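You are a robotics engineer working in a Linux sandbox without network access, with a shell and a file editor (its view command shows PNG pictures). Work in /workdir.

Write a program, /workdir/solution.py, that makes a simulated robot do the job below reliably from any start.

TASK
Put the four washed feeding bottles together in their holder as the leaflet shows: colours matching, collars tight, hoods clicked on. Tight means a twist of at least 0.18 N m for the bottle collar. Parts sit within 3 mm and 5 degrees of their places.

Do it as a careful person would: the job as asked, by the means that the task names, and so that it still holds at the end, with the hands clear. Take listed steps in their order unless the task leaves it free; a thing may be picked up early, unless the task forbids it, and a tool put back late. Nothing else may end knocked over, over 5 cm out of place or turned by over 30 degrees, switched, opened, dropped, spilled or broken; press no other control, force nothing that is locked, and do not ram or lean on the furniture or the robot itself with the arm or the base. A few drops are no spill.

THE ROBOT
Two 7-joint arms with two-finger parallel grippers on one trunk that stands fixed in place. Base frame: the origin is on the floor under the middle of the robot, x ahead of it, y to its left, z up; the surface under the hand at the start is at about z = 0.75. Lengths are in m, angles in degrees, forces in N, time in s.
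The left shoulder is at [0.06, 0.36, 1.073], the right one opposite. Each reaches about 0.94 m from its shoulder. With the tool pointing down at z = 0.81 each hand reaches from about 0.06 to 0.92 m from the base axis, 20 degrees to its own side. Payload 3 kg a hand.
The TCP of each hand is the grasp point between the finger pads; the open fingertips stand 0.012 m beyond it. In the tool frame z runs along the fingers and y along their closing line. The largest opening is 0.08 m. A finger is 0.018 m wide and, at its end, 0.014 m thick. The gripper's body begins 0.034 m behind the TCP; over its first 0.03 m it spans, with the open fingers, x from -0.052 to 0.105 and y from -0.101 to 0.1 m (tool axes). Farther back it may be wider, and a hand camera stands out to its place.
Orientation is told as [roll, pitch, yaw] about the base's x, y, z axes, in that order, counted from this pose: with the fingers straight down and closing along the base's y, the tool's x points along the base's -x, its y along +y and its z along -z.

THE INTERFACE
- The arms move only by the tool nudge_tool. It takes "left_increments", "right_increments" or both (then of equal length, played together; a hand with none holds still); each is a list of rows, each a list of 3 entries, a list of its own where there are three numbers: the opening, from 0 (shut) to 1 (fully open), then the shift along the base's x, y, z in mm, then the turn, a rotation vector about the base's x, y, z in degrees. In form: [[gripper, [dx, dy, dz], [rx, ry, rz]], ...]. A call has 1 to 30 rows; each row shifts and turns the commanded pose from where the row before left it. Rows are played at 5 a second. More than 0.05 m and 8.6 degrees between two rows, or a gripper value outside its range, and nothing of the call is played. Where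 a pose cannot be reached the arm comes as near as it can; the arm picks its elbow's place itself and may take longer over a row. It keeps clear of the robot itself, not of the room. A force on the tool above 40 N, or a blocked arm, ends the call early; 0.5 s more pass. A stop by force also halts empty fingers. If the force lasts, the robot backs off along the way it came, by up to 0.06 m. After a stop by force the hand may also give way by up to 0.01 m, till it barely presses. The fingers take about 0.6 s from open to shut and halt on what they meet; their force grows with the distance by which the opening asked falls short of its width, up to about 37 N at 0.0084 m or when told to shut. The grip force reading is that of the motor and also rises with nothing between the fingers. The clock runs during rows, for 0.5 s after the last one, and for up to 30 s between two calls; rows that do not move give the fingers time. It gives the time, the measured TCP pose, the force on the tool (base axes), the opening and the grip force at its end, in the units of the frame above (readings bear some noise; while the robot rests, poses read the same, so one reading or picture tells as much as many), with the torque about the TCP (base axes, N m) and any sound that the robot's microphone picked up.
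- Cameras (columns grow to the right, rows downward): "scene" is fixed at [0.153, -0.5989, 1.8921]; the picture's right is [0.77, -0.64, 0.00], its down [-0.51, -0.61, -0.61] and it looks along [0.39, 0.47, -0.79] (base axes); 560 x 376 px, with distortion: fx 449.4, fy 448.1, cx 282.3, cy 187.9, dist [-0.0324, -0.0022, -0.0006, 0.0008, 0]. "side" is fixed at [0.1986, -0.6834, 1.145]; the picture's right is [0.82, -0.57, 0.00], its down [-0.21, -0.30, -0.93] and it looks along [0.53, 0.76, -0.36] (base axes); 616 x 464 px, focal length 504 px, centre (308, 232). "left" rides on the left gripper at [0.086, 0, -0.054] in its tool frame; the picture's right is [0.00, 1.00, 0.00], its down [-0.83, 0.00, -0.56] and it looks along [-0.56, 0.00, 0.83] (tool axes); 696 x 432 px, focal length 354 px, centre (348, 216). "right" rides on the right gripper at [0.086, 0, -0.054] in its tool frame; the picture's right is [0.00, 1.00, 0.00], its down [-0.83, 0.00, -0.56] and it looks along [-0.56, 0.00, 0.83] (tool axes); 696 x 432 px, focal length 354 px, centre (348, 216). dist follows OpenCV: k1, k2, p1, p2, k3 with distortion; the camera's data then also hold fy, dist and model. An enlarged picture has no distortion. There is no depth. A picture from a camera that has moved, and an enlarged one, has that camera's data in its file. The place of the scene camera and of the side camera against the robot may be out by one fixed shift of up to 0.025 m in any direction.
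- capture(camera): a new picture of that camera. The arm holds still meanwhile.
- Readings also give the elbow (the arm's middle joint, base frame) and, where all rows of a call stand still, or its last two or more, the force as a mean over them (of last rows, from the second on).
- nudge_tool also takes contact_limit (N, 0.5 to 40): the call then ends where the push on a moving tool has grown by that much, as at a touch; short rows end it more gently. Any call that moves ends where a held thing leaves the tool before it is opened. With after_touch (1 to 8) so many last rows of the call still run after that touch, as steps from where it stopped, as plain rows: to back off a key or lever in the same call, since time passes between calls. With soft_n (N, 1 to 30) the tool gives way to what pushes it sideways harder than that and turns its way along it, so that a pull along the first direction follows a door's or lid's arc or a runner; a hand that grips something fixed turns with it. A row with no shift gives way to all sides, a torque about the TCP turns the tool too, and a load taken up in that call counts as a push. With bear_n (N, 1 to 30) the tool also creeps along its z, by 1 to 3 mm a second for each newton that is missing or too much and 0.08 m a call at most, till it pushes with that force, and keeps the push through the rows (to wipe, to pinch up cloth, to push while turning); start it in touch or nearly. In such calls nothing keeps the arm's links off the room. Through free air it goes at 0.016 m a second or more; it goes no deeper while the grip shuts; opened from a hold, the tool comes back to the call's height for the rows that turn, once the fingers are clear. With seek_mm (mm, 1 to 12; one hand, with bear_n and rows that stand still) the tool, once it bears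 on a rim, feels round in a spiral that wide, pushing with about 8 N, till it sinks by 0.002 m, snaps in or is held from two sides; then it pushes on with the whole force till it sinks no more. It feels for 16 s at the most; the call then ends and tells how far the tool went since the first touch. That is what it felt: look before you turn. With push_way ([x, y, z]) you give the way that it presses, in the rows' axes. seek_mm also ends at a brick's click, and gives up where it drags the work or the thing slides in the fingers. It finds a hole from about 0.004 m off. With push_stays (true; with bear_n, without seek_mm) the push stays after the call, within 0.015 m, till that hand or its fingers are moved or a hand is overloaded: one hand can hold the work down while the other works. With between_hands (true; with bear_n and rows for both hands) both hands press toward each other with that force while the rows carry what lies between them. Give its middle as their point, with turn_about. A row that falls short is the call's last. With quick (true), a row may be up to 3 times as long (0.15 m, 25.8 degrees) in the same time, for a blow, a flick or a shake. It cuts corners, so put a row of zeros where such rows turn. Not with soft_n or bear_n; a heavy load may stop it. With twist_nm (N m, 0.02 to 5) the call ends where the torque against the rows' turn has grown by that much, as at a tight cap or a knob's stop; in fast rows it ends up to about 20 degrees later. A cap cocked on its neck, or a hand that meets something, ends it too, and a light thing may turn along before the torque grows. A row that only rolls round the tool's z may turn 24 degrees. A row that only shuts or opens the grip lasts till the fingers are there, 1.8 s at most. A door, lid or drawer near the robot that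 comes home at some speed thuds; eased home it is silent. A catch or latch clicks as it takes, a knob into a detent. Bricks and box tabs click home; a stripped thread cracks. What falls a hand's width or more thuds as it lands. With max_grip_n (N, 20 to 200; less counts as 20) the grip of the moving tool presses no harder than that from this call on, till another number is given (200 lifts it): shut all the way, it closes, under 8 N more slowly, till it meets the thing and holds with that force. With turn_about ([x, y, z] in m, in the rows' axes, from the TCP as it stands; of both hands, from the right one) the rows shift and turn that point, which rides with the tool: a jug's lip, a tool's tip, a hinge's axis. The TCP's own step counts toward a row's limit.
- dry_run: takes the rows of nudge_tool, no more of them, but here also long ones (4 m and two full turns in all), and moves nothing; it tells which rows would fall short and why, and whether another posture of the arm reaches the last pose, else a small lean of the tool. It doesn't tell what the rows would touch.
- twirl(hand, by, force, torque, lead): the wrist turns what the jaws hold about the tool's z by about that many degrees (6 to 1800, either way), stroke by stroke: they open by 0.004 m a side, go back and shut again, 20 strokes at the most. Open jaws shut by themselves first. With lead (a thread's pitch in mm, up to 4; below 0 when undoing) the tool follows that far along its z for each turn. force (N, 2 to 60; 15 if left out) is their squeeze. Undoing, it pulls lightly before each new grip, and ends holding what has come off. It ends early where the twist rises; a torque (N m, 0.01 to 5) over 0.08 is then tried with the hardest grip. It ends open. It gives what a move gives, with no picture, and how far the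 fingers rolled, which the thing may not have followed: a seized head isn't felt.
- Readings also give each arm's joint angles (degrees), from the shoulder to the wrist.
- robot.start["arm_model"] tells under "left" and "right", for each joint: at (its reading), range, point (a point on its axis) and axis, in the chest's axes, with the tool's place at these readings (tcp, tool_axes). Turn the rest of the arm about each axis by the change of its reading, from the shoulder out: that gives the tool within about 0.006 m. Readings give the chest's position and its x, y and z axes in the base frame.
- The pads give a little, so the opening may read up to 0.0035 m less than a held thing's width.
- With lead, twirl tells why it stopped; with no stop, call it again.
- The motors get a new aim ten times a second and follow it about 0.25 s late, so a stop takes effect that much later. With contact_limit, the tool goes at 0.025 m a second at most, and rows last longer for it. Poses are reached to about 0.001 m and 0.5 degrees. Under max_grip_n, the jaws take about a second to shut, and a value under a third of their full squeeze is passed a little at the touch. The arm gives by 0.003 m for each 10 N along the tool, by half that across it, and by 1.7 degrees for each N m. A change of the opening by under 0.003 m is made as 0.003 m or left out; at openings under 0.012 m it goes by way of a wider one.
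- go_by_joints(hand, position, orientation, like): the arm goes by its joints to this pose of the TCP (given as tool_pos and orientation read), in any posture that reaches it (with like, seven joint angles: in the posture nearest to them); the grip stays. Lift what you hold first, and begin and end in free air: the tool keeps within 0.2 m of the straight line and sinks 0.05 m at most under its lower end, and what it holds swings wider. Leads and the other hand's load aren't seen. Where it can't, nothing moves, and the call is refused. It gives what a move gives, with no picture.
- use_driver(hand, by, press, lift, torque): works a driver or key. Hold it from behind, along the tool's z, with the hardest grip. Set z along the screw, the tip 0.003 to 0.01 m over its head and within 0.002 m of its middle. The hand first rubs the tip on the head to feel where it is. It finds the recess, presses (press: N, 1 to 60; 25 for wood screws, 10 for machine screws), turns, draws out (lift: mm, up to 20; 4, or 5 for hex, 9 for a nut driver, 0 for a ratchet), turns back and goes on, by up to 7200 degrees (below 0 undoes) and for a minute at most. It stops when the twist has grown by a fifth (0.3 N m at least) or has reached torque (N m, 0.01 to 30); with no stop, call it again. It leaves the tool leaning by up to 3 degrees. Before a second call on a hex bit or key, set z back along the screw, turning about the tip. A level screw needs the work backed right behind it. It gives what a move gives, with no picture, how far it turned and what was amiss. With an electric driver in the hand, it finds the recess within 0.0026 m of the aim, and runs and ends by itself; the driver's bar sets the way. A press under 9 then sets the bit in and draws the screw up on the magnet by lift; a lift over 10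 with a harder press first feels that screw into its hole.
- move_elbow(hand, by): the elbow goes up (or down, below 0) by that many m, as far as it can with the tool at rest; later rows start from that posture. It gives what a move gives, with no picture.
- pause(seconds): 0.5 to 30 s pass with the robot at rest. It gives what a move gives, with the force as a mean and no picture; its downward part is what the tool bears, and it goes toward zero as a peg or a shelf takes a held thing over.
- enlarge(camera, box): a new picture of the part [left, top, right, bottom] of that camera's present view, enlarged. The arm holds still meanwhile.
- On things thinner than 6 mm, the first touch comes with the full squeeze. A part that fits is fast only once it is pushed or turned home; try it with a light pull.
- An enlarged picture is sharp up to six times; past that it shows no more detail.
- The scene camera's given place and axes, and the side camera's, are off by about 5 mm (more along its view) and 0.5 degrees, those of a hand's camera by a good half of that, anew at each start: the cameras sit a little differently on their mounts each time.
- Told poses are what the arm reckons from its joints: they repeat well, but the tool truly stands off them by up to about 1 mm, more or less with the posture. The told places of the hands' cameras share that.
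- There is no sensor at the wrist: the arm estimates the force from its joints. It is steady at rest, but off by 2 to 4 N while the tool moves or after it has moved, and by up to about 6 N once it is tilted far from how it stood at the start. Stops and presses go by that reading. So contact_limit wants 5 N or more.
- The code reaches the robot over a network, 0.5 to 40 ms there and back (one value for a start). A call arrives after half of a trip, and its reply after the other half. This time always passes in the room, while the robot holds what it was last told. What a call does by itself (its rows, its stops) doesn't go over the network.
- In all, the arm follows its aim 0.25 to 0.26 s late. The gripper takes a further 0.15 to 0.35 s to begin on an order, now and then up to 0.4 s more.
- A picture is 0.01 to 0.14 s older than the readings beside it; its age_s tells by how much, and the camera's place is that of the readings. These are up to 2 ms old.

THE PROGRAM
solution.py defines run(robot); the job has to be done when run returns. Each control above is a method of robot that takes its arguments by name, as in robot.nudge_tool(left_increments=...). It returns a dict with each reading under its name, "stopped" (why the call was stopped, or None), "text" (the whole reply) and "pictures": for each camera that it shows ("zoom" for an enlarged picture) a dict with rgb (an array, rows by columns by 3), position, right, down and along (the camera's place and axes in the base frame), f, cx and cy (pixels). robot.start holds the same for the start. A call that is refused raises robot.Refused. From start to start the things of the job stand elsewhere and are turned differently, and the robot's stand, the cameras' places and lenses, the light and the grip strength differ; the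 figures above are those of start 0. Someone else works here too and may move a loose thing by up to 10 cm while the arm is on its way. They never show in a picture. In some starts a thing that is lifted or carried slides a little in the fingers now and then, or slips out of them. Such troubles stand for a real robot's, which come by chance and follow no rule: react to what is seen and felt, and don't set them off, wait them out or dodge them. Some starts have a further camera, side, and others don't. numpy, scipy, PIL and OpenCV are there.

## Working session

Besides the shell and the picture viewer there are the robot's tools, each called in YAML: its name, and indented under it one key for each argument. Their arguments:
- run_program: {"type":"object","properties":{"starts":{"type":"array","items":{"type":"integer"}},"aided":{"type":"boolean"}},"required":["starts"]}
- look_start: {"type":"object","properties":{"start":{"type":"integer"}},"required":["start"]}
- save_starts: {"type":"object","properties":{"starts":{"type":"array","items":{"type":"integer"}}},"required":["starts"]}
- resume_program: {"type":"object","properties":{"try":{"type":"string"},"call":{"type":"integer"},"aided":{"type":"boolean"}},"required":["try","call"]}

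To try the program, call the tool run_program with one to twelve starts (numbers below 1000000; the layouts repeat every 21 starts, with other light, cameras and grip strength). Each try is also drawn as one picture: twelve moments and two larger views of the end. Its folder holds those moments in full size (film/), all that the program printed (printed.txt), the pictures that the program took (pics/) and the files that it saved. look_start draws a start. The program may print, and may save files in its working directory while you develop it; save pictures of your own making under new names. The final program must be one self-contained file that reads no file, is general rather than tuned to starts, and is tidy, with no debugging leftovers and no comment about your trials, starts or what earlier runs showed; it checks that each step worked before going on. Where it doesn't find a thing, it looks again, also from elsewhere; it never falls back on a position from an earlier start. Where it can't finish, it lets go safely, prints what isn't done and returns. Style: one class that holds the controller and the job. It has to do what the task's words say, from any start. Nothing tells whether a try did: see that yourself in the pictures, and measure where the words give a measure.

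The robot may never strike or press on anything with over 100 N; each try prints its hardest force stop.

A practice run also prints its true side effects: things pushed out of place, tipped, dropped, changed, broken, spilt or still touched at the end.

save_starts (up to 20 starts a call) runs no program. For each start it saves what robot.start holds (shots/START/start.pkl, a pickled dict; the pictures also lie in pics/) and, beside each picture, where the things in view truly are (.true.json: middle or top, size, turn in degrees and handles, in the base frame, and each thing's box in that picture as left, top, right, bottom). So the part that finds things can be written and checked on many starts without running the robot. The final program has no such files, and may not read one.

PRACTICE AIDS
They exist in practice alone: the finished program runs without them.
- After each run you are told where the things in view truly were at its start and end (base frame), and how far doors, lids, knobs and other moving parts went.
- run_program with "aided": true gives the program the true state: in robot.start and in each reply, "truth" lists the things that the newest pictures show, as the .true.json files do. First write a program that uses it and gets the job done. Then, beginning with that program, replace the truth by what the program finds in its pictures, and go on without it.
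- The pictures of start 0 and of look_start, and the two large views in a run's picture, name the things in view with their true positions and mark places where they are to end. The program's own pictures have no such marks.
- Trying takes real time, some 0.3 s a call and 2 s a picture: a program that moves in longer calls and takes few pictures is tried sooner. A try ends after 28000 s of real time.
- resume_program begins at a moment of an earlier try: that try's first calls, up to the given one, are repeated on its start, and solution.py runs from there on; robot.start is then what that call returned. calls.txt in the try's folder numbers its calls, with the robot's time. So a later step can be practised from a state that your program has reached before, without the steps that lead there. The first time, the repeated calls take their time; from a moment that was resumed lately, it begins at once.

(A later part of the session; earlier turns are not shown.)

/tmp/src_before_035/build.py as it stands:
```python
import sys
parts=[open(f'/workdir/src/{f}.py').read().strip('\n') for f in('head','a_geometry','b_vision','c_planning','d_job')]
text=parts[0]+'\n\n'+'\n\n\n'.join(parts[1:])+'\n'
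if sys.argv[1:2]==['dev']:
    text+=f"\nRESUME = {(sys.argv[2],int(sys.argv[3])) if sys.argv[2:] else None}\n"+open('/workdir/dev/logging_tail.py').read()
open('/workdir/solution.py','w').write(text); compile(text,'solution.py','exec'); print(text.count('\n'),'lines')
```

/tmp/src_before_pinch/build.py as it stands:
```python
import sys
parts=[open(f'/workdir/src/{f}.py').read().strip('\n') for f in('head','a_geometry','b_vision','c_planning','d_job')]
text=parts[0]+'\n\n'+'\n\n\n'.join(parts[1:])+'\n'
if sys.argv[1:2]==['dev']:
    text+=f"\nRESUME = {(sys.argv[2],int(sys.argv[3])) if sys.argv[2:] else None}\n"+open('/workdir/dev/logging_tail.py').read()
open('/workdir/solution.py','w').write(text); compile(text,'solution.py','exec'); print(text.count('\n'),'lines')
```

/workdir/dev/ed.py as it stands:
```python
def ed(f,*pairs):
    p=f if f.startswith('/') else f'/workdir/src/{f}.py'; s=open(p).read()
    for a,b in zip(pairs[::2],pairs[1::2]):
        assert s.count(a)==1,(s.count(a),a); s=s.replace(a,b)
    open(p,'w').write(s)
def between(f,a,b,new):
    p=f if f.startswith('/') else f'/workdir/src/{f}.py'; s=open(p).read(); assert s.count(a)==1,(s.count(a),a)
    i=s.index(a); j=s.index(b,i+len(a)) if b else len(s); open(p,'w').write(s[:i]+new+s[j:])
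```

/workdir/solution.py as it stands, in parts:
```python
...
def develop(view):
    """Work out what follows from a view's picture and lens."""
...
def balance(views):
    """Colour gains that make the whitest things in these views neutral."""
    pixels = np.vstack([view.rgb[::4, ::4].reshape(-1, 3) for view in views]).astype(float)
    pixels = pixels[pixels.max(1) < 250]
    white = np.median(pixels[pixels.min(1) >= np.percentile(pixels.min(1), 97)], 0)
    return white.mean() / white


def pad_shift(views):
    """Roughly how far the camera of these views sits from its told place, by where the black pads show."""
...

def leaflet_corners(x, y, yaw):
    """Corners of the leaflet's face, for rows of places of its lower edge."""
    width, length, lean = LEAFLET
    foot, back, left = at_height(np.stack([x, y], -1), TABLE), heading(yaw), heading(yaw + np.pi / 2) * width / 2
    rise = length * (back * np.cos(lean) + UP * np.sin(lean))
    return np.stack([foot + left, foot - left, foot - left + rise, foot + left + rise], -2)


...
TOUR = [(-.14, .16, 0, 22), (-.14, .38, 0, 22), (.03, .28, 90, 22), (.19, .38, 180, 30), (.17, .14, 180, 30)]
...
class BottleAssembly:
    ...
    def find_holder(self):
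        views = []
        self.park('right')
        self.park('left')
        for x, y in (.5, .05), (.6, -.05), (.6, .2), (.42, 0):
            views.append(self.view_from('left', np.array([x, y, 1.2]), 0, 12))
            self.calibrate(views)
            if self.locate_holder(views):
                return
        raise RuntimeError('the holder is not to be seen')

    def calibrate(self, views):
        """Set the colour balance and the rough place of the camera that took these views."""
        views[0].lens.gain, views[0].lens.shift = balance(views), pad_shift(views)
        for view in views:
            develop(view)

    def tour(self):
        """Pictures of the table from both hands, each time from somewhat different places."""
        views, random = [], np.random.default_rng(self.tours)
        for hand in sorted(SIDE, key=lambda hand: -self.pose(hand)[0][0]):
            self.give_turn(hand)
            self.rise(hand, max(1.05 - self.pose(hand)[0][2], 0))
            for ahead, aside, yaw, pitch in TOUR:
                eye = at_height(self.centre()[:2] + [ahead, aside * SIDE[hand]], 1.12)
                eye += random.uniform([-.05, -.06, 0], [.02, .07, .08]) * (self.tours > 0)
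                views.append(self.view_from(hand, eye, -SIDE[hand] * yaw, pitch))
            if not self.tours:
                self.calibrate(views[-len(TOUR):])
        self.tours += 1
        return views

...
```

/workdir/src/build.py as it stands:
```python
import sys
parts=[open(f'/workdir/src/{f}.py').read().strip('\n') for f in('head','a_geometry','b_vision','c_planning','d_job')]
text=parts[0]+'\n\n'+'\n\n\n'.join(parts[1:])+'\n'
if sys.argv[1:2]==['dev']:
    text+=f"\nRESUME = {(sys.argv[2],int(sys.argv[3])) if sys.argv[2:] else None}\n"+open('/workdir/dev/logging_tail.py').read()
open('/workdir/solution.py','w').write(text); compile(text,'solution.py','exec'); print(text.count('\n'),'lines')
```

```bash
cd /workdir; cat > dev/_t.py <<'EOF'
exec(open('/workdir/dev/ed.py').read())
ed('d_job','''    def calibrate(self, views):
        """Set the colour balance and the rough place of the camera that took these views."""
        views[0].lens.gain, views[0].lens.shift = balance(views), pad_shift(views)
        for view in views:
            develop(view)

''','','self.calibrate(views)','calibrate(views)','self.calibrate(views[-len(TOUR):])','calibrate(views[-len(TOUR):])')
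ed('b_vision','''def leaflet_corners(''','''def calibrate(views):
    """Set the colour balance and the rough place of the camera that took these views."""
    views[0].lens.gain, views[0].lens.shift = balance(views), pad_shift(views)
    for view in views:
        develop(view)


def leaflet_corners(''')
def front(f,text):
    s=open(f'/workdir/src/{f}.py').read(); open(f'/workdir/src/{f}.py','w').write(text+s)
front('head','''"""Puts four feeding bottles together in their holder: bottles, vent tubes, teats, collars and hoods, in that order.

The hand cameras survey the table, and the outline of each part is fitted to their pictures. A part is looked at
again before it is gripped, in the hand and in its place. Each collar is screwed down and then tightened against
the other hand; each hood is pressed till it clicks. After a step that fails, the table is surveyed anew.
"""
''')
front('a_geometry','# ---- geometry and the arms\n\n')
front('b_vision','# ---- the parts, and finding them in pictures\n\n')
front('c_planning','# ---- grips, and room for the hands\n\n')
front('d_job','# ---- the controller\n\n')
EOF
./py dev/_t.py; python3 src/build.py; grep -n -B3 -A3 "^# ----" solution.py; grep -n calibrate dev/sim.py dev/logging_tail.py solution.py; sed -n '/^def find_holes/,/^# ---- grips/p' solution.py; python3 -c "import solution"; cp solution.py dev/solution_clean_v2.py
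```

```text
1918 lines
15-from scipy.linalg import block_diag
16-from scipy.spatial.transform import Rotation
17-
18:# ---- geometry and the arms
19-
20-MM = 1e-3
21-UP = np.array([0., 0., 1.])
--
141-    return p + bow[:, None] * heading(bearing(arm, p)), R
142-
143-
144:# ---- the parts, and finding them in pictures
145-
146-TABLE, MAT, PLATE = .750, .758, .760        # heights of the table top, the mats and the holder's plate
147-BLOCK_TOP, BLOCK_PITCH = .826, .08          # height and spacing of the drying blocks
--
780-    return make_box(centre, np.array([np.cross(row, UP), row, UP]), (.04, .153, .005))
781-
782-
783:# ---- grips, and room for the hands
784-
785-STEPS = ('bottle', 'tube', 'teat', 'collar', 'hood')
786-SEATS = {'bottle': 0, 'tube': .046, 'teat': .115, 'collar': .101, 'hood': .1145}     # heights above the ring's foot
--
1067-    return make_part(part.kind, part.colour, base, a)
1068-
1069-
1070:# ---- the controller
1071-
1072-# Camera places of the survey, counted from the holder's middle: ahead, to the hand's side, tool yaw and pitch.
1073-TOUR = [(-.14, .16, 0, 22), (-.14, .38, 0, 22), (.03, .28, 90, 22), (.19, .38, 180, 30), (.17, .14, 180, 30)]
solution.py:690:def calibrate(views):
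solution.py:1272:            calibrate(views)
solution.py:1288:                calibrate(views[-len(TOUR):])
def find_holes(views, masks, centre, reach):
    """Places that may be drying blocks, told by the dark hole in the grey top of each."""
    holes = []
    for view in views:
        size = 1 + 2 * int(view.f * 7 * MM / (view.eye[2] - BLOCK_TOP))
        top = cv2.morphologyEx(view.lab[..., 0], cv2.MORPH_CLOSE, np.ones((size, size), np.uint8))
        holes.append((view.lab[..., 0] < .55 * top) & (top > 15))
    xy = grid(centre, reach, MM * 1.5)
    share, seen = mosaic(views, masks, holes, at_height(xy, BLOCK_TOP))
    score, found = (cv2.blur(share, (4, 4)) - cv2.blur(share, (13, 13))) * (seen > 1.5), []
    while score.max() > .4:
        found.append(xy.reshape(-1, 2)[score.argmax()])
        score[np.linalg.norm(xy - found[-1], axis=2) < .02] = 0
    return found


def row_of_blocks(places):
    """The drying blocks as boxes: the row of four that meets most of these places, or all such rows."""
    rows, places = [], at_height(np.reshape(places, (-1, 2)), (MAT + BLOCK_TOP) / 2)
    for first, second in permutations(places, 2):
        way, steps = unit(second - first), np.linalg.norm(second - first) / BLOCK_PITCH
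        if steps > .5 and abs(steps - round(steps)) < .06:
            for lead in range(4 - round(steps)):
                row = first + np.outer(np.arange(4) - lead, way) * BLOCK_PITCH
                rows.append((np.sum(np.linalg.norm(row[:, None] - places, axis=2).min(1) < 6 * MM), row, way))
    blocks, most = [], max([row[0] for row in rows], default=0)
    for count, row, way in rows:
        for place in row:
            if count == most and all(gap_to(block, place) > 0 for block in blocks):
                blocks.append(make_box(place, np.array([way, np.cross(UP, way), UP]), (.012, .012, BLOCK_TOP - place[2])))
    return blocks


def map_floor(views, masks, centre):
    """A map of the table that tells bare wood from mats and whatever else is not."""
    wood = [(np.abs(view.hsv[..., 0] - 35) < 13) & (view.hsv[..., 1] > .17) for view in views]
    xy = grid(centre, (.4, .75), 2 * MM)
    share, seen = mosaic(views, [cv2.erode(mask, np.ones((7, 7))) for mask in masks], wood, at_height(xy, TABLE + 4 * MM))
    nearest = ndimage.distance_transform_edt(seen < .5, return_distances=False, return_indices=True)
    bare = ndimage.binary_opening(share[tuple(nearest)] > .5, iterations=2)
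    patches = ndimage.label(ndimage.binary_opening(~bare, iterations=4))[0]
    covered = ndimage.binary_dilation((patches > 0) & (np.bincount(patches.ravel())[patches] > 2500))
    return Record(xy=xy, bare=bare & (seen > .5), height=np.where(covered, MAT, TABLE))


def floor_under(floor, points):
    cells = np.clip((points[..., :2] - floor.xy[0, 0]) / (2 * MM) + .5, 0, np.array(floor.height.shape) - 1).astype(int)
    return floor.height[cells[..., 0], cells[..., 1]]


def holder_base(rings):
    """The plate under the rings, as a box."""
    row = unit((rings[0].p - rings[-1].p) * [1, 1, 0])
    centre = at_height(np.mean([ring.p[:2] for ring in rings], 0), TABLE + 5 * MM)
    return make_box(centre, np.array([np.cross(row, UP), row, UP]), (.04, .153, .005))


# ---- grips, and room for the hands
```

run_program:
  starts: [399,402,403,404,405,407,408,410,411,412,414,419]

```text
start 399: the program ran to its end; ended at 2069 s after 1153 calls; force stops 1, the hardest at 40 N; side effects: none; picture: runs/046_start399/film.png
truly, at the start (base frame, m): bottle holder middle [0.67, 0.135, 0.767], turned -91.0 degrees; feeding bottle middle [0.649, 0.405, 0.814], turned -91.0 degrees; vent tube middle [0.478, 0.368, 0.77], turned -18.0 degrees; rubber teat middle [0.533, -0.115, 0.777], turned -67.0 degrees; feeding bottle middle [0.641, 0.533, 0.814], turned 18.0 degrees; vent tube middle [0.469, 0.466, 0.77], turned -167.0 degrees; rubber teat middle [0.466, -0.079, 0.774], turned -61.0 degrees; feeding bottle middle [0.763, 0.415, 0.814], turned 48.0 degrees; vent tube middle [0.514, 0.43, 0.77], turned -55.0 degrees; rubber teat middle [0.675, -0.088, 0.777], turned -90.0 degrees; feeding bottle middle [0.567, 0.517, 0.814], turned -90.0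 degrees; vent tube middle [0.73, 0.535, 0.77], turned 35.0 degrees; rubber teat middle [0.835, -0.153, 0.769], turned -93.0 degrees; bottle collar middle [0.605, -0.134, 0.768], turned 13.0 degrees; bottle hood middle [0.741, -0.071, 0.781], turned 103.0 degrees; bottle collar middle [0.943, -0.267, 0.76], turned -126.0 degrees
truly, at the end (base frame, m): bottle holder middle [0.672, 0.123, 0.767], turned -88.0 degrees; feeding bottle middle [0.667, 0.24, 0.816], turned -161.0 degrees; vent tube middle [0.673, 0.085, 0.847], turned -165.0 degrees; rubber teat middle [0.675, 0.006, 0.894], turned 130.0 degrees; feeding bottle middle [0.671, 0.161, 0.816], turned -141.0 degrees; vent tube middle [0.671, 0.161, 0.847], turned 16.0 degrees; rubber teat middle [0.668, 0.241, 0.894], turned -112.0 degrees; feeding bottle middle [0.673, 0.084, 0.816], turned -99.0 degrees; vent tube middle [0.675, 0.006, 0.847], turned 109.0 degrees; rubber teat middle [0.672, 0.161, 0.894], turned 108.0 degrees; feeding bottle middle [0.676, 0.006, 0.816], turned 88.0 degrees; vent tube middle [0.668, 0.241, 0.847], turned -52.0 degrees; rubber teat middle [0.673, 0.085, 0.894], turned 105.0 degrees; bottle collar middle [0.667, 0.24, 0.871], turned 51.0 degrees; bottle hood middle [0.667, 0.24, 0.898], turned 29.0 degrees; bottle collar middle [0.671, 0.161, 0.871], turned -168.0 degrees
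Setback: the white tube is not where it was
Setback: the blue collar is not where it was
Setback: the hood does not sit right on the blue place
Setback: the hood does not sit right on the blue place
All four bottles are put together.

start 402: the program ran to its end; ended at 1579 s after 892 calls; force stops 0; side effects: none; picture: runs/046_start402/film.png
truly, at the start (base frame, m): bottle holder middle [0.657, 0.031, 0.767], turned -91.0 degrees; feeding bottle middle [0.631, 0.445, 0.814], turned 156.0 degrees; vent tube middle [0.4, 0.464, 0.765], turned 56.0 degrees; rubber teat middle [0.433, -0.226, 0.777], turned -8.0 degrees; feeding bottle middle [0.436, 0.324, 0.814], turned -155.0 degrees; vent tube middle [0.541, 0.456, 0.77], turned 51.0 degrees; rubber teat middle [0.491, -0.211, 0.777], turned 11.0 degrees; feeding bottle middle [0.709, 0.347, 0.814], turned 33.0 degrees; vent tube middle [0.623, 0.383, 0.77], turned 13.0 degrees; rubber teat middle [0.648, -0.194, 0.777], turned -48.0 degrees; feeding bottle middle [0.53, 0.374, 0.814], turned -83.0 degrees; vent tube middle [0.792, 0.355, 0.791], turned 31.0 degrees; rubber teat middle [0.734, -0.163, 0.777], turned 73.0 degrees; bottle collar middle [0.556, -0.271, 0.768], turned 171.0 degrees; bottle hood middle [0.76, -0.351, 0.779], turned -55.0 degrees; bottle collar middle [0.753, -0.266, 0.766], turned -71.0 degrees
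truly, at the end (base frame, m): bottle holder middle [0.658, 0.032, 0.767], turned -91.0 degrees; feeding bottle middle [0.659, 0.149, 0.816], turned -4.0 degrees; vent tube middle [0.656, -0.006, 0.847], turned -85.0 degrees; rubber teat middle [0.659, 0.149, 0.894], turned -171.0 degrees; feeding bottle middle [0.658, 0.071, 0.816], turned 38.0 degrees; vent tube middle [0.654, -0.085, 0.847], turned -87.0 degrees; rubber teat middle [0.658, 0.071, 0.894], turned -147.0 degrees; feeding bottle middle [0.657, -0.006, 0.816], turned -127.0 degrees; vent tube middle [0.659, 0.15, 0.847], turned -3.0 degrees; rubber teat middle [0.657, -0.006, 0.894], turned 155.0 degrees; feeding bottle middle [0.655, -0.085, 0.816], turned 117.0 degrees; vent tube middle [0.658, 0.071, 0.847], turned -147.0 degrees; rubber teat middle [0.655, -0.085, 0.894], turned -88.0 degrees; bottle collar middle [0.659, 0.149, 0.871], turned 150.0 degrees; bottle hood middle [0.659, 0.149, 0.898], turned -10.0 degrees; bottle collar middle [0.658, 0.071, 0.871], turned -35.0 degrees
All four bottles are put together.

start 403: the program ran to its end; ended at 1770 s after 991 calls; force stops 0; side effects: none; picture: runs/046_start403/film.png
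truly, at the start (base frame, m): bottle holder middle [0.529, 0.026, 0.767], turned -73.0 degrees; feeding bottle middle [0.4, 0.441, 0.814], turned -35.0 degrees; vent tube middle [0.578, 0.336, 0.77], turned -15.0 degrees; rubber teat middle [0.415, -0.188, 0.777], turned -90.0 degrees; feeding bottle middle [0.386, 0.297, 0.814], turned 123.0 degrees; vent tube middle [0.468, 0.4, 0.77], turned 52.0 degrees; rubber teat middle [0.385, -0.424, 0.769], turned 19.0 degrees; feeding bottle middle [0.661, 0.392, 0.814], turned -11.0 degrees; vent tube middle [0.476, 0.3, 0.77], turned 114.0 degrees; rubber teat middle [0.584, -0.417, 0.769], turned -94.0 degrees; feeding bottle middle [0.571, 0.412, 0.814], turned -63.0 degrees; vent tube middle [0.632, 0.204, 0.765], turned -163.0 degrees; rubber teat middle [0.818, -0.352, 0.769], turned -16.0 degrees; bottle collar middle [0.495, -0.265, 0.768], turned -90.0 degrees; bottle hood middle [0.655, -0.348, 0.781], turned -90.0 degrees; bottle collar middle [0.663, -0.197, 0.768], turned -158.0 degrees
truly, at the end (base frame, m): bottle holder middle [0.529, 0.027, 0.767], turned -78.0 degrees; feeding bottle middle [0.505, 0.142, 0.816], turned -90.0 degrees; vent tube middle [0.505, 0.141, 0.847], turned -149.0 degrees; rubber teat middle [0.554, -0.087, 0.894], turned 111.0 degrees; feeding bottle middle [0.52, 0.065, 0.816], turned 28.0 degrees; vent tube middle [0.554, -0.087, 0.847], turned -159.0 degrees; rubber teat middle [0.505, 0.141, 0.894], turned -40.0 degrees; feeding bottle middle [0.538, -0.01, 0.816], turned -62.0 degrees; vent tube middle [0.521, 0.064, 0.847], turned -62.0 degrees; rubber teat middle [0.538, -0.01, 0.894], turned -149.0 degrees; feeding bottle middle [0.554, -0.086, 0.816], turned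 108.0 degrees; vent tube middle [0.538, -0.01, 0.847], turned 89.0 degrees; rubber teat middle [0.52, 0.064, 0.894], turned -76.0 degrees; bottle collar middle [0.505, 0.142, 0.871], turned 9.0 degrees; bottle hood middle [0.505, 0.142, 0.898], turned -89.0 degrees; bottle collar middle [0.52, 0.065, 0.871], turned -61.0 degrees
Setback: the bottle is not in the left hand
All four bottles are put together.

start 404: the program ran to its end; ended at 2226 s after 1250 calls; force stops 0; side effects: none; picture: runs/046_start404/film.png
truly, at the start (base frame, m): bottle holder middle [0.613, 0.084, 0.767], turned -95.0 degrees; feeding bottle middle [0.48, 0.493, 0.814], turned 56.0 degrees; vent tube middle [0.405, 0.437, 0.77], turned -49.0 degrees; rubber teat middle [0.465, -0.131, 0.777], turned -31.0 degrees; feeding bottle middle [0.401, 0.362, 0.814], turned 95.0 degrees; vent tube middle [0.578, 0.391, 0.77], turned 104.0 degrees; rubber teat middle [0.505, -0.322, 0.777], turned -91.0 degrees; feeding bottle middle [0.662, 0.422, 0.814], turned 75.0 degrees; vent tube middle [0.608, 0.314, 0.77], turned -7.0 degrees; rubber teat middle [0.575, -0.138, 0.777], turned -90.0 degrees; feeding bottle middle [0.506, 0.345, 0.814], turned -30.0 degrees; vent tube middle [0.712, 0.321, 0.767], turned -121.0 degrees; rubber teat middle [0.808, -0.293, 0.769], turned -11.0 degrees; bottle collar middle [0.495, -0.215, 0.768], turned -90.0 degrees; bottle hood middle [0.814, -0.21, 0.773], turned -72.0 degrees; bottle collar middle [0.655, -0.215, 0.768], turned -90.0 degrees
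truly, at the end (base frame, m): bottle holder middle [0.613, 0.072, 0.767], turned -87.0 degrees; feeding bottle middle [0.607, 0.188, 0.816], turned 9.0 degrees; vent tube middle [0.614, 0.034, 0.847], turned -23.0 degrees; rubber teat middle [0.611, 0.11, 0.894], turned -98.0 degrees; feeding bottle middle [0.611, 0.11, 0.816], turned 60.0 degrees; vent tube middle [0.608, 0.188, 0.847], turned 72.0 degrees; rubber teat middle [0.608, 0.187, 0.894], turned -112.0 degrees; feeding bottle middle [0.614, 0.033, 0.816], turned 22.0 degrees; vent tube middle [0.611, 0.11, 0.847], turned 82.0 degrees; rubber teat middle [0.619, -0.046, 0.894], turned 104.0 degrees; feeding bottle middle [0.618, -0.046, 0.816], turned 168.0 degrees; vent tube middle [0.619, -0.046, 0.847], turned 127.0 degrees; rubber teat middle [0.614, 0.034, 0.894], turned -53.0 degrees; bottle collar middle [0.607, 0.188, 0.871], turned 40.0 degrees; bottle hood middle [0.607, 0.188, 0.898], turned 11.0 degrees; bottle collar middle [0.611, 0.11, 0.871], turned -16.0 degrees
Setback: the teat does not go onto the green place
Setback: the hood is not in the right hand
Setback: the pink hood is not where it was
Setback: the hood does not sit right on the pink place
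All four bottles are put together.

start 405: the program ran to its end; ended at 1722 s after 933 calls; force stops 0; side effects: none; picture: runs/046_start405/film.png
truly, at the start (base frame, m): bottle holder middle [0.582, -0.021, 0.767], turned -70.0 degrees; feeding bottle middle [0.526, 0.368, 0.814], turned 54.0 degrees; vent tube middle [0.451, 0.218, 0.77], turned -136.0 degrees; rubber teat middle [0.415, -0.238, 0.777], turned -90.0 degrees; feeding bottle middle [0.421, 0.321, 0.814], turned -93.0 degrees; vent tube middle [0.55, 0.257, 0.77], turned 97.0 degrees; rubber teat middle [0.534, -0.474, 0.769], turned 115.0 degrees; feeding bottle middle [0.684, 0.382, 0.814], turned -40.0 degrees; vent tube middle [0.544, 0.181, 0.768], turned 179.0 degrees; rubber teat middle [0.415, -0.397, 0.777], turned -85.0 degrees; feeding bottle middle [0.495, 0.293, 0.814], turned -90.0 degrees; vent tube middle [0.706, 0.258, 0.791], turned -64.0 degrees; rubber teat middle [0.687, -0.244, 0.777], turned -1.0 degrees; bottle collar middle [0.676, -0.463, 0.764], turned -93.0 degrees; bottle hood middle [0.655, -0.398, 0.781], turned -90.0 degrees; bottle collar middle [0.709, -0.323, 0.765], turned 24.0 degrees
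truly, at the end (base frame, m): bottle holder middle [0.593, -0.03, 0.767], turned -71.0 degrees; feeding bottle middle [0.554, 0.08, 0.816], turned 3.0 degrees; vent tube middle [0.554, 0.08, 0.847], turned -145.0 degrees; rubber teat middle [0.554, 0.08, 0.894], turned -146.0 degrees; feeding bottle middle [0.58, 0.007, 0.816], turned -154.0 degrees; vent tube middle [0.606, -0.065, 0.847], turned -59.0 degrees; rubber teat middle [0.58, 0.008, 0.894], turned 99.0 degrees; feeding bottle middle [0.606, -0.065, 0.816], turned 157.0 degrees; vent tube middle [0.631, -0.14, 0.847], turned 37.0 degrees; rubber teat middle [0.607, -0.065, 0.894], turned 121.0 degrees; feeding bottle middle [0.631, -0.139, 0.816], turned 50.0 degrees; vent tube middle [0.58, 0.007, 0.847], turned -110.0 degrees; rubber teat middle [0.631, -0.14, 0.894], turned -170.0 degrees; bottle collar middle [0.554, 0.08, 0.871], turned -21.0 degrees; bottle hood middle [0.554, 0.08, 0.898], turned -90.0 degrees; bottle collar middle [0.58, 0.007, 0.871], turned 72.0 degrees
All four bottles are put together.

start 407: the program ran to its end; ended at 1799 s after 989 calls; force stops 0; side effects: none; picture: runs/046_start407/film.png
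truly, at the start (base frame, m): bottle holder middle [0.615, -0.022, 0.767], turned -92.0 degrees; feeding bottle middle [0.618, 0.378, 0.814], turned 132.0 degrees; vent tube middle [0.442, 0.221, 0.765], turned -98.0 degrees; rubber teat middle [0.487, -0.474, 0.769], turned 161.0 degrees; feeding bottle middle [0.447, 0.343, 0.814], turned 106.0 degrees; vent tube middle [0.556, 0.248, 0.77], turned -51.0 degrees; rubber teat middle [0.514, -0.239, 0.777], turned -12.0 degrees; feeding bottle middle [0.698, 0.381, 0.814], turned 91.0 degrees; vent tube middle [0.551, 0.346, 0.77], turned -41.0 degrees; rubber teat middle [0.589, -0.235, 0.777], turned 148.0 degrees; feeding bottle middle [0.614, 0.253, 0.814], turned 93.0 degrees; vent tube middle [0.782, 0.35, 0.791], turned 108.0 degrees; rubber teat middle [0.696, -0.324, 0.777], turned 106.0 degrees; bottle collar middle [0.538, -0.312, 0.768], turned -89.0 degrees; bottle hood middle [0.739, -0.401, 0.781], turned -13.0 degrees; bottle collar middle [0.814, -0.29, 0.76], turned -168.0 degrees
truly, at the end (base frame, m): bottle holder middle [0.615, -0.033, 0.767], turned -85.0 degrees; feeding bottle middle [0.605, 0.083, 0.816], turned -27.0 degrees; vent tube middle [0.626, -0.149, 0.847], turned 45.0 degrees; rubber teat middle [0.618, -0.071, 0.894], turned 97.0 degrees; feeding bottle middle [0.611, 0.006, 0.816], turned -83.0 degrees; vent tube middle [0.605, 0.083, 0.847], turned 172.0 degrees; rubber teat middle [0.61, 0.006, 0.894], turned -172.0 degrees; feeding bottle middle [0.618, -0.072, 0.816], turned 39.0 degrees; vent tube middle [0.618, -0.071, 0.847], turned 40.0 degrees; rubber teat middle [0.604, 0.084, 0.894], turned -7.0 degrees; feeding bottle middle [0.626, -0.149, 0.816], turned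 -72.0 degrees; vent tube middle [0.61, 0.006, 0.847], turned -51.0 degrees; rubber teat middle [0.626, -0.149, 0.894], turned -61.0 degrees; bottle collar middle [0.605, 0.083, 0.871], turned -112.0 degrees; bottle hood middle [0.605, 0.083, 0.898], turned 33.0 degrees; bottle collar middle [0.611, 0.006, 0.871], turned 99.0 degrees
Setback: the right hand missed the blue collar
All four bottles are put together.

start 408: the program ran to its end; ended at 2108 s after 1142 calls; force stops 0; side effects: none; picture: runs/046_start408/film.png
truly, at the start (base frame, m): bottle holder middle [0.73, -0.021, 0.767], turned -95.0 degrees; feeding bottle middle [0.655, 0.292, 0.814], turned -32.0 degrees; vent tube middle [0.749, 0.22, 0.77], turned 39.0 degrees; rubber teat middle [0.565, -0.238, 0.777], turned -90.0 degrees; feeding bottle middle [0.57, 0.283, 0.814], turned -87.0 degrees; vent tube middle [0.654, 0.197, 0.807], turned -87.0 degrees; rubber teat middle [0.645, -0.238, 0.777], turned -90.0 degrees; feeding bottle middle [0.8, 0.34, 0.814], turned 98.0 degrees; vent tube middle [0.549, 0.345, 0.77], turned -166.0 degrees; rubber teat middle [0.681, -0.472, 0.769], turned -132.0 degrees; feeding bottle middle [0.664, 0.377, 0.814], turned 140.0 degrees; vent tube middle [0.906, 0.189, 0.762], turned 77.0 degrees; rubber teat middle [0.854, -0.241, 0.775], turned 136.0 degrees; bottle collar middle [0.645, -0.315, 0.768], turned -90.0 degrees; bottle hood middle [0.828, -0.442, 0.78], turned -131.0 degrees; bottle collar middle [0.835, -0.308, 0.768], turned 1.0 degrees
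truly, at the end (base frame, m): bottle holder middle [0.765, -0.03, 0.767], turned -86.0 degrees; feeding bottle middle [0.758, 0.086, 0.816], turned 164.0 degrees; vent tube middle [0.767, -0.07, 0.847], turned -45.0 degrees; rubber teat middle [0.758, 0.086, 0.894], turned -136.0 degrees; feeding bottle middle [0.762, 0.009, 0.816], turned 126.0 degrees; vent tube middle [0.758, 0.086, 0.847], turned 112.0 degrees; rubber teat middle [0.767, -0.07, 0.894], turned 105.0 degrees; feeding bottle middle [0.767, -0.07, 0.816], turned -165.0 degrees; vent tube middle [0.762, 0.009, 0.847], turned -52.0 degrees; rubber teat middle [0.771, -0.146, 0.894], turned 78.0 degrees; feeding bottle middle [0.771, -0.147, 0.816], turned -109.0 degrees; vent tube middle [0.771, -0.146, 0.847], turned -68.0 degrees; rubber teat middle [0.762, 0.009, 0.894], turned -22.0 degrees; bottle collar middle [0.758, 0.086, 0.871], turned -129.0 degrees; bottle hood middle [0.758, 0.086, 0.898], turned -22.0 degrees; bottle collar middle [0.762, 0.009, 0.871], turned -22.0 degrees
Setback: the left hand missed the blue ring
Setback: the left hand missed the white tube
Setback: the right hand has no room at the amber teat
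All four bottles are put together.

start 410: the program ran to its end; ended at 1679 s after 938 calls; force stops 0; side effects: none; picture: runs/046_start410/film.png
truly, at the start (base frame, m): bottle holder middle [0.641, -0.023, 0.767], turned -80.0 degrees; feeding bottle middle [0.63, 0.306, 0.814], turned -92.0 degrees; vent tube middle [0.42, 0.322, 0.765], turned -94.0 degrees; rubber teat middle [0.425, -0.267, 0.775], turned -99.0 degrees; feeding bottle middle [0.552, 0.27, 0.814], turned 91.0 degrees; vent tube middle [0.459, 0.366, 0.768], turned -93.0 degrees; rubber teat middle [0.601, -0.247, 0.777], turned 118.0 degrees; feeding bottle middle [0.747, 0.319, 0.814], turned 133.0 degrees; vent tube middle [0.663, 0.415, 0.766], turned -54.0 degrees; rubber teat middle [0.626, -0.32, 0.777], turned 61.0 degrees; feeding bottle middle [0.538, 0.341, 0.814], turned -86.0 degrees; vent tube middle [0.687, 0.229, 0.77], turned 143.0 degrees; rubber teat middle [0.741, -0.254, 0.777], turned -98.0 degrees; bottle collar middle [0.583, -0.473, 0.764], turned -97.0 degrees; bottle hood middle [0.868, -0.412, 0.773], turned -34.0 degrees; bottle collar middle [0.715, -0.359, 0.768], turned 111.0 degrees
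truly, at the end (base frame, m): bottle holder middle [0.643, -0.021, 0.767], turned -79.0 degrees; feeding bottle middle [0.621, 0.095, 0.816], turned 105.0 degrees; vent tube middle [0.663, -0.136, 0.847], turned 21.0 degrees; rubber teat middle [0.621, 0.095, 0.894], turned 45.0 degrees; feeding bottle middle [0.635, 0.017, 0.816], turned 42.0 degrees; vent tube middle [0.648, -0.059, 0.847], turned -24.0 degrees; rubber teat middle [0.635, 0.017, 0.894], turned 62.0 degrees; feeding bottle middle [0.649, -0.059, 0.816], turned -26.0 degrees; vent tube middle [0.635, 0.017, 0.847], turned -57.0 degrees; rubber teat middle [0.663, -0.136, 0.894], turned -100.0 degrees; feeding bottle middle [0.663, -0.136, 0.816], turned 114.0 degrees; vent tube middle [0.621, 0.095, 0.847], turned -15.0 degrees; rubber teat middle [0.648, -0.059, 0.894], turned 96.0 degrees; bottle collar middle [0.621, 0.095, 0.871], turned -72.0 degrees; bottle hood middle [0.621, 0.095, 0.898], turned -49.0 degrees; bottle collar middle [0.635, 0.017, 0.871], turned -174.0 degrees
All four bottles are put together.

start 411: the program ran to its end; ended at 2391 s after 1317 calls; force stops 0; side effects: bb hood pink on the floor; bb hood pink is still touched; picture: runs/046_start411/film.png
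truly, at the start (base frame, m): bottle holder middle [0.652, 0.082, 0.767], turned -87.0 degrees; feeding bottle middle [0.619, 0.504, 0.814], turned 13.0 degrees; vent tube middle [0.574, 0.417, 0.77], turned -114.0 degrees; rubber teat middle [0.512, -0.141, 0.777], turned -89.0 degrees; feeding bottle middle [0.485, 0.443, 0.814], turned -53.0 degrees; vent tube middle [0.605, 0.344, 0.77], turned -114.0 degrees; rubber teat middle [0.568, -0.143, 0.777], turned -164.0 degrees; feeding bottle middle [0.791, 0.245, 0.806], turned 141.0 degrees; vent tube middle [0.688, 0.308, 0.77], turned 122.0 degrees; rubber teat middle [0.672, -0.14, 0.777], turned -89.0 degrees; feeding bottle middle [0.633, 0.419, 0.814], turned -11.0 degrees; vent tube middle [0.809, 0.497, 0.767], turned -59.0 degrees; rubber teat middle [0.735, -0.115, 0.777], turned 30.0 degrees; bottle collar middle [0.593, -0.217, 0.768], turned -89.0 degrees; bottle hood middle [0.793, -0.336, 0.779], turned 73.0 degrees; bottle collar middle [0.79, -0.245, 0.768], turned -127.0 degrees
truly, at the end (base frame, m): bottle holder middle [0.652, 0.09, 0.767], turned -87.0 degrees; feeding bottle middle [0.645, 0.207, 0.816], turned -133.0 degrees; vent tube middle [0.654, 0.05, 0.847], turned 147.0 degrees; rubber teat middle [0.645, 0.206, 0.894], turned 131.0 degrees; feeding bottle middle [0.65, 0.128, 0.816], turned 147.0 degrees; vent tube middle [0.645, 0.206, 0.847], turned 133.0 degrees; rubber teat middle [0.659, -0.028, 0.894], turned 152.0 degrees; feeding bottle middle [0.654, 0.05, 0.816], turned -38.0 degrees; vent tube middle [0.659, -0.028, 0.847], turned 72.0 degrees; rubber teat middle [0.65, 0.128, 0.894], turned 108.0 degrees; feeding bottle middle [0.659, -0.027, 0.816], turned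 -58.0 degrees; vent tube middle [0.649, 0.128, 0.847], turned 169.0 degrees; rubber teat middle [0.654, 0.05, 0.894], turned -132.0 degrees; bottle collar middle [0.645, 0.207, 0.871], turned -21.0 degrees; bottle hood middle [0.171, 0.037, 0.07], turned -8.0 degrees; bottle collar middle [0.65, 0.128, 0.871], turned -156.0 degrees
Setback: the yellow hood is not where it was
Setback: the hood is not in the right hand
Setback: a hood is not to be seen
Setback: a hood is not to be seen
Setback: a hood is not to be seen
Setback: a hood is not to be seen
Setback: the hood does not sit right on the pink place
Setback: a hood is not to be seen
Setback: a hood is not to be seen
Setback: a hood is not to be seen
Setback: the hood is not in the left hand
Not done: hood (pink)

start 412: the program ran to its end; ended at 1667 s after 933 calls; force stops 0; side effects: none; picture: runs/046_start412/film.png
truly, at the start (base frame, m): bottle holder middle [0.618, -0.015, 0.767], turned -97.0 degrees; feeding bottle middle [0.62, 0.331, 0.814], turned -155.0 degrees; vent tube middle [0.492, 0.21, 0.77], turned 30.0 degrees; rubber teat middle [0.426, -0.235, 0.777], turned -6.0 degrees; feeding bottle middle [0.469, 0.279, 0.814], turned 8.0 degrees; vent tube middle [0.557, 0.321, 0.77], turned -53.0 degrees; rubber teat middle [0.527, -0.249, 0.777], turned 81.0 degrees; feeding bottle middle [0.727, 0.387, 0.814], turned -126.0 degrees; vent tube middle [0.599, 0.234, 0.77], turned -32.0 degrees; rubber teat middle [0.625, -0.238, 0.777], turned -90.0 degrees; feeding bottle middle [0.49, 0.396, 0.814], turned -15.0 degrees; vent tube middle [0.749, 0.223, 0.791], turned -176.0 degrees; rubber teat middle [0.913, -0.38, 0.769], turned 33.0 degrees; bottle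 collar middle [0.522, -0.344, 0.768], turned 92.0 degrees; bottle hood middle [0.725, -0.417, 0.781], turned 67.0 degrees; bottle collar middle [0.819, -0.339, 0.76], turned -116.0 degrees
truly, at the end (base frame, m): bottle holder middle [0.619, -0.028, 0.767], turned -89.0 degrees; feeding bottle middle [0.617, 0.088, 0.816], turned 151.0 degrees; vent tube middle [0.619, -0.068, 0.847], turned 19.0 degrees; rubber teat middle [0.62, -0.145, 0.894], turned -159.0 degrees; feeding bottle middle [0.618, 0.011, 0.816], turned -153.0 degrees; vent tube middle [0.617, 0.088, 0.847], turned -85.0 degrees; rubber teat middle [0.617, 0.011, 0.894], turned -68.0 degrees; feeding bottle middle [0.619, -0.068, 0.816], turned 178.0 degrees; vent tube middle [0.62, -0.146, 0.847], turned 81.0 degrees; rubber teat middle [0.619, -0.068, 0.894], turned -144.0 degrees; feeding bottle middle [0.62, -0.146, 0.816], turned -174.0 degrees; vent tube middle [0.617, 0.011, 0.847], turned 23.0 degrees; rubber teat middle [0.617, 0.087, 0.894], turned -24.0 degrees; bottle collar middle [0.617, 0.088, 0.871], turned 162.0 degrees; bottle hood middle [0.617, 0.088, 0.898], turned 112.0 degrees; bottle collar middle [0.618, 0.011, 0.871], turned -126.0 degrees
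All four bottles are put together.

start 414: the program ran to its end; ended at 1886 s after 1035 calls; force stops 0; side effects: none; picture: runs/046_start414/film.png
truly, at the start (base frame, m): bottle holder middle [0.667, 0.137, 0.767], turned -92.0 degrees; feeding bottle middle [0.499, 0.488, 0.814], turned -118.0 degrees; vent tube middle [0.473, 0.329, 0.767], turned 170.0 degrees; rubber teat middle [0.494, -0.091, 0.777], turned -87.0 degrees; feeding bottle middle [0.578, 0.55, 0.814], turned -41.0 degrees; vent tube middle [0.696, 0.551, 0.769], turned -34.0 degrees; rubber teat middle [0.575, -0.321, 0.769], turned 136.0 degrees; feeding bottle middle [0.869, 0.54, 0.775], turned -83.0 degrees; vent tube middle [0.699, 0.404, 0.77], turned 15.0 degrees; rubber teat middle [0.508, -0.236, 0.777], turned -169.0 degrees; feeding bottle middle [0.551, 0.397, 0.814], turned -122.0 degrees; vent tube middle [0.759, 0.328, 0.791], turned -60.0 degrees; rubber teat middle [0.734, -0.079, 0.777], turned -87.0 degrees; bottle collar middle [0.636, -0.173, 0.768], turned -161.0 degrees; bottle hood middle [0.875, -0.152, 0.773], turned 48.0 degrees; bottle collar middle [0.789, -0.23, 0.766], turned -162.0 degrees
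truly, at the end (base frame, m): bottle holder middle [0.668, 0.126, 0.767], turned -92.0 degrees; feeding bottle middle [0.672, 0.243, 0.816], turned 129.0 degrees; vent tube middle [0.671, 0.243, 0.847], turned -172.0 degrees; rubber teat middle [0.671, 0.243, 0.894], turned 124.0 degrees; feeding bottle middle [0.67, 0.165, 0.816], turned 149.0 degrees; vent tube middle [0.665, 0.088, 0.847], turned -177.0 degrees; rubber teat middle [0.665, 0.088, 0.894], turned -27.0 degrees; feeding bottle middle [0.666, 0.088, 0.816], turned 145.0 degrees; vent tube middle [0.663, 0.009, 0.847], turned -59.0 degrees; rubber teat middle [0.663, 0.01, 0.894], turned 29.0 degrees; feeding bottle middle [0.663, 0.01, 0.816], turned 76.0 degrees; vent tube middle [0.67, 0.165, 0.847], turned 137.0 degrees; rubber teat middle [0.67, 0.165, 0.894], turned 107.0 degrees; bottle collar middle [0.672, 0.243, 0.871], turned -107.0 degrees; bottle hood middle [0.672, 0.243, 0.898], turned 51.0 degrees; bottle collar middle [0.67, 0.165, 0.871], turned -156.0 degrees
Setback: the pink collar is not where it was
All four bottles are put together.

start 419: the program ran to its end; ended at 1777 s after 1002 calls; force stops 0; side effects: none; picture: runs/046_start419/film.png
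truly, at the start (base frame, m): bottle holder middle [0.762, 0.121, 0.767], turned -93.0 degrees; feeding bottle middle [0.767, 0.524, 0.814], turned -170.0 degrees; vent tube middle [0.634, 0.364, 0.77], turned 2.0 degrees; rubber teat middle [0.604, -0.231, 0.777], turned 38.0 degrees; feeding bottle middle [0.606, 0.493, 0.814], turned -37.0 degrees; vent tube middle [0.564, 0.425, 0.765], turned -40.0 degrees; rubber teat middle [0.875, -0.31, 0.773], turned 86.0 degrees; feeding bottle middle [0.921, 0.415, 0.806], turned -82.0 degrees; vent tube middle [0.688, 0.554, 0.766], turned -47.0 degrees; rubber teat middle [0.564, -0.089, 0.774], turned -48.0 degrees; feeding bottle middle [0.68, 0.444, 0.814], turned -88.0 degrees; vent tube middle [0.844, 0.463, 0.77], turned -149.0 degrees; rubber teat middle [0.824, -0.086, 0.777], turned -30.0 degrees; bottle collar middle [0.689, -0.137, 0.768], turned 32.0 degrees; bottle hood middle [0.947, -0.225, 0.773], turned -106.0 degrees; bottle collar middle [0.849, -0.23, 0.768], turned -35.0 degrees
truly, at the end (base frame, m): bottle holder middle [0.742, 0.112, 0.767], turned -85.0 degrees; feeding bottle middle [0.731, 0.228, 0.816], turned 27.0 degrees; vent tube middle [0.731, 0.228, 0.847], turned -175.0 degrees; rubber teat middle [0.752, -0.005, 0.894], turned -132.0 degrees; feeding bottle middle [0.737, 0.151, 0.816], turned -175.0 degrees; vent tube middle [0.752, -0.005, 0.847], turned -161.0 degrees; rubber teat middle [0.737, 0.151, 0.894], turned -27.0 degrees; feeding bottle middle [0.745, 0.073, 0.816], turned 59.0 degrees; vent tube middle [0.744, 0.072, 0.847], turned -174.0 degrees; rubber teat middle [0.731, 0.228, 0.894], turned 155.0 degrees; feeding bottle middle [0.752, -0.005, 0.816],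 turned 112.0 degrees; vent tube middle [0.737, 0.151, 0.847], turned 4.0 degrees; rubber teat middle [0.744, 0.073, 0.894], turned 159.0 degrees; bottle collar middle [0.731, 0.228, 0.871], turned -6.0 degrees; bottle hood middle [0.731, 0.228, 0.898], turned -133.0 degrees; bottle collar middle [0.737, 0.151, 0.871], turned 34.0 degrees
Setback: the teat does not sit right on the blue place
All four bottles are put together.
```

```bash
cd /workdir; cmp solution.py dev/solution_clean_v2.py && echo same; ls runs | tail -15; cat runs/046_start411/printed.txt; ls runs/046_start411; wc -l runs/046_start411/calls.txt
```

```text
same
045_start395
045_start396
045_start397
046_start399
046_start402
046_start403
046_start404
046_start405
046_start407
046_start408
046_start410
046_start411
046_start412
046_start414
046_start419
Setback: the yellow hood is not where it was
Setback: the hood is not in the right hand
Setback: a hood is not to be seen
Setback: a hood is not to be seen
Setback: a hood is not to be seen
Setback: a hood is not to be seen
Setback: the hood does not sit right on the pink place
Setback: a hood is not to be seen
Setback: a hood is not to be seen
Setback: a hood is not to be seen
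Setback: the hood is not in the left hand
Not done: hood (pink)
calls.txt
film
film.png
pics
printed.txt
solution.py
1317 runs/046_start411/calls.txt
```

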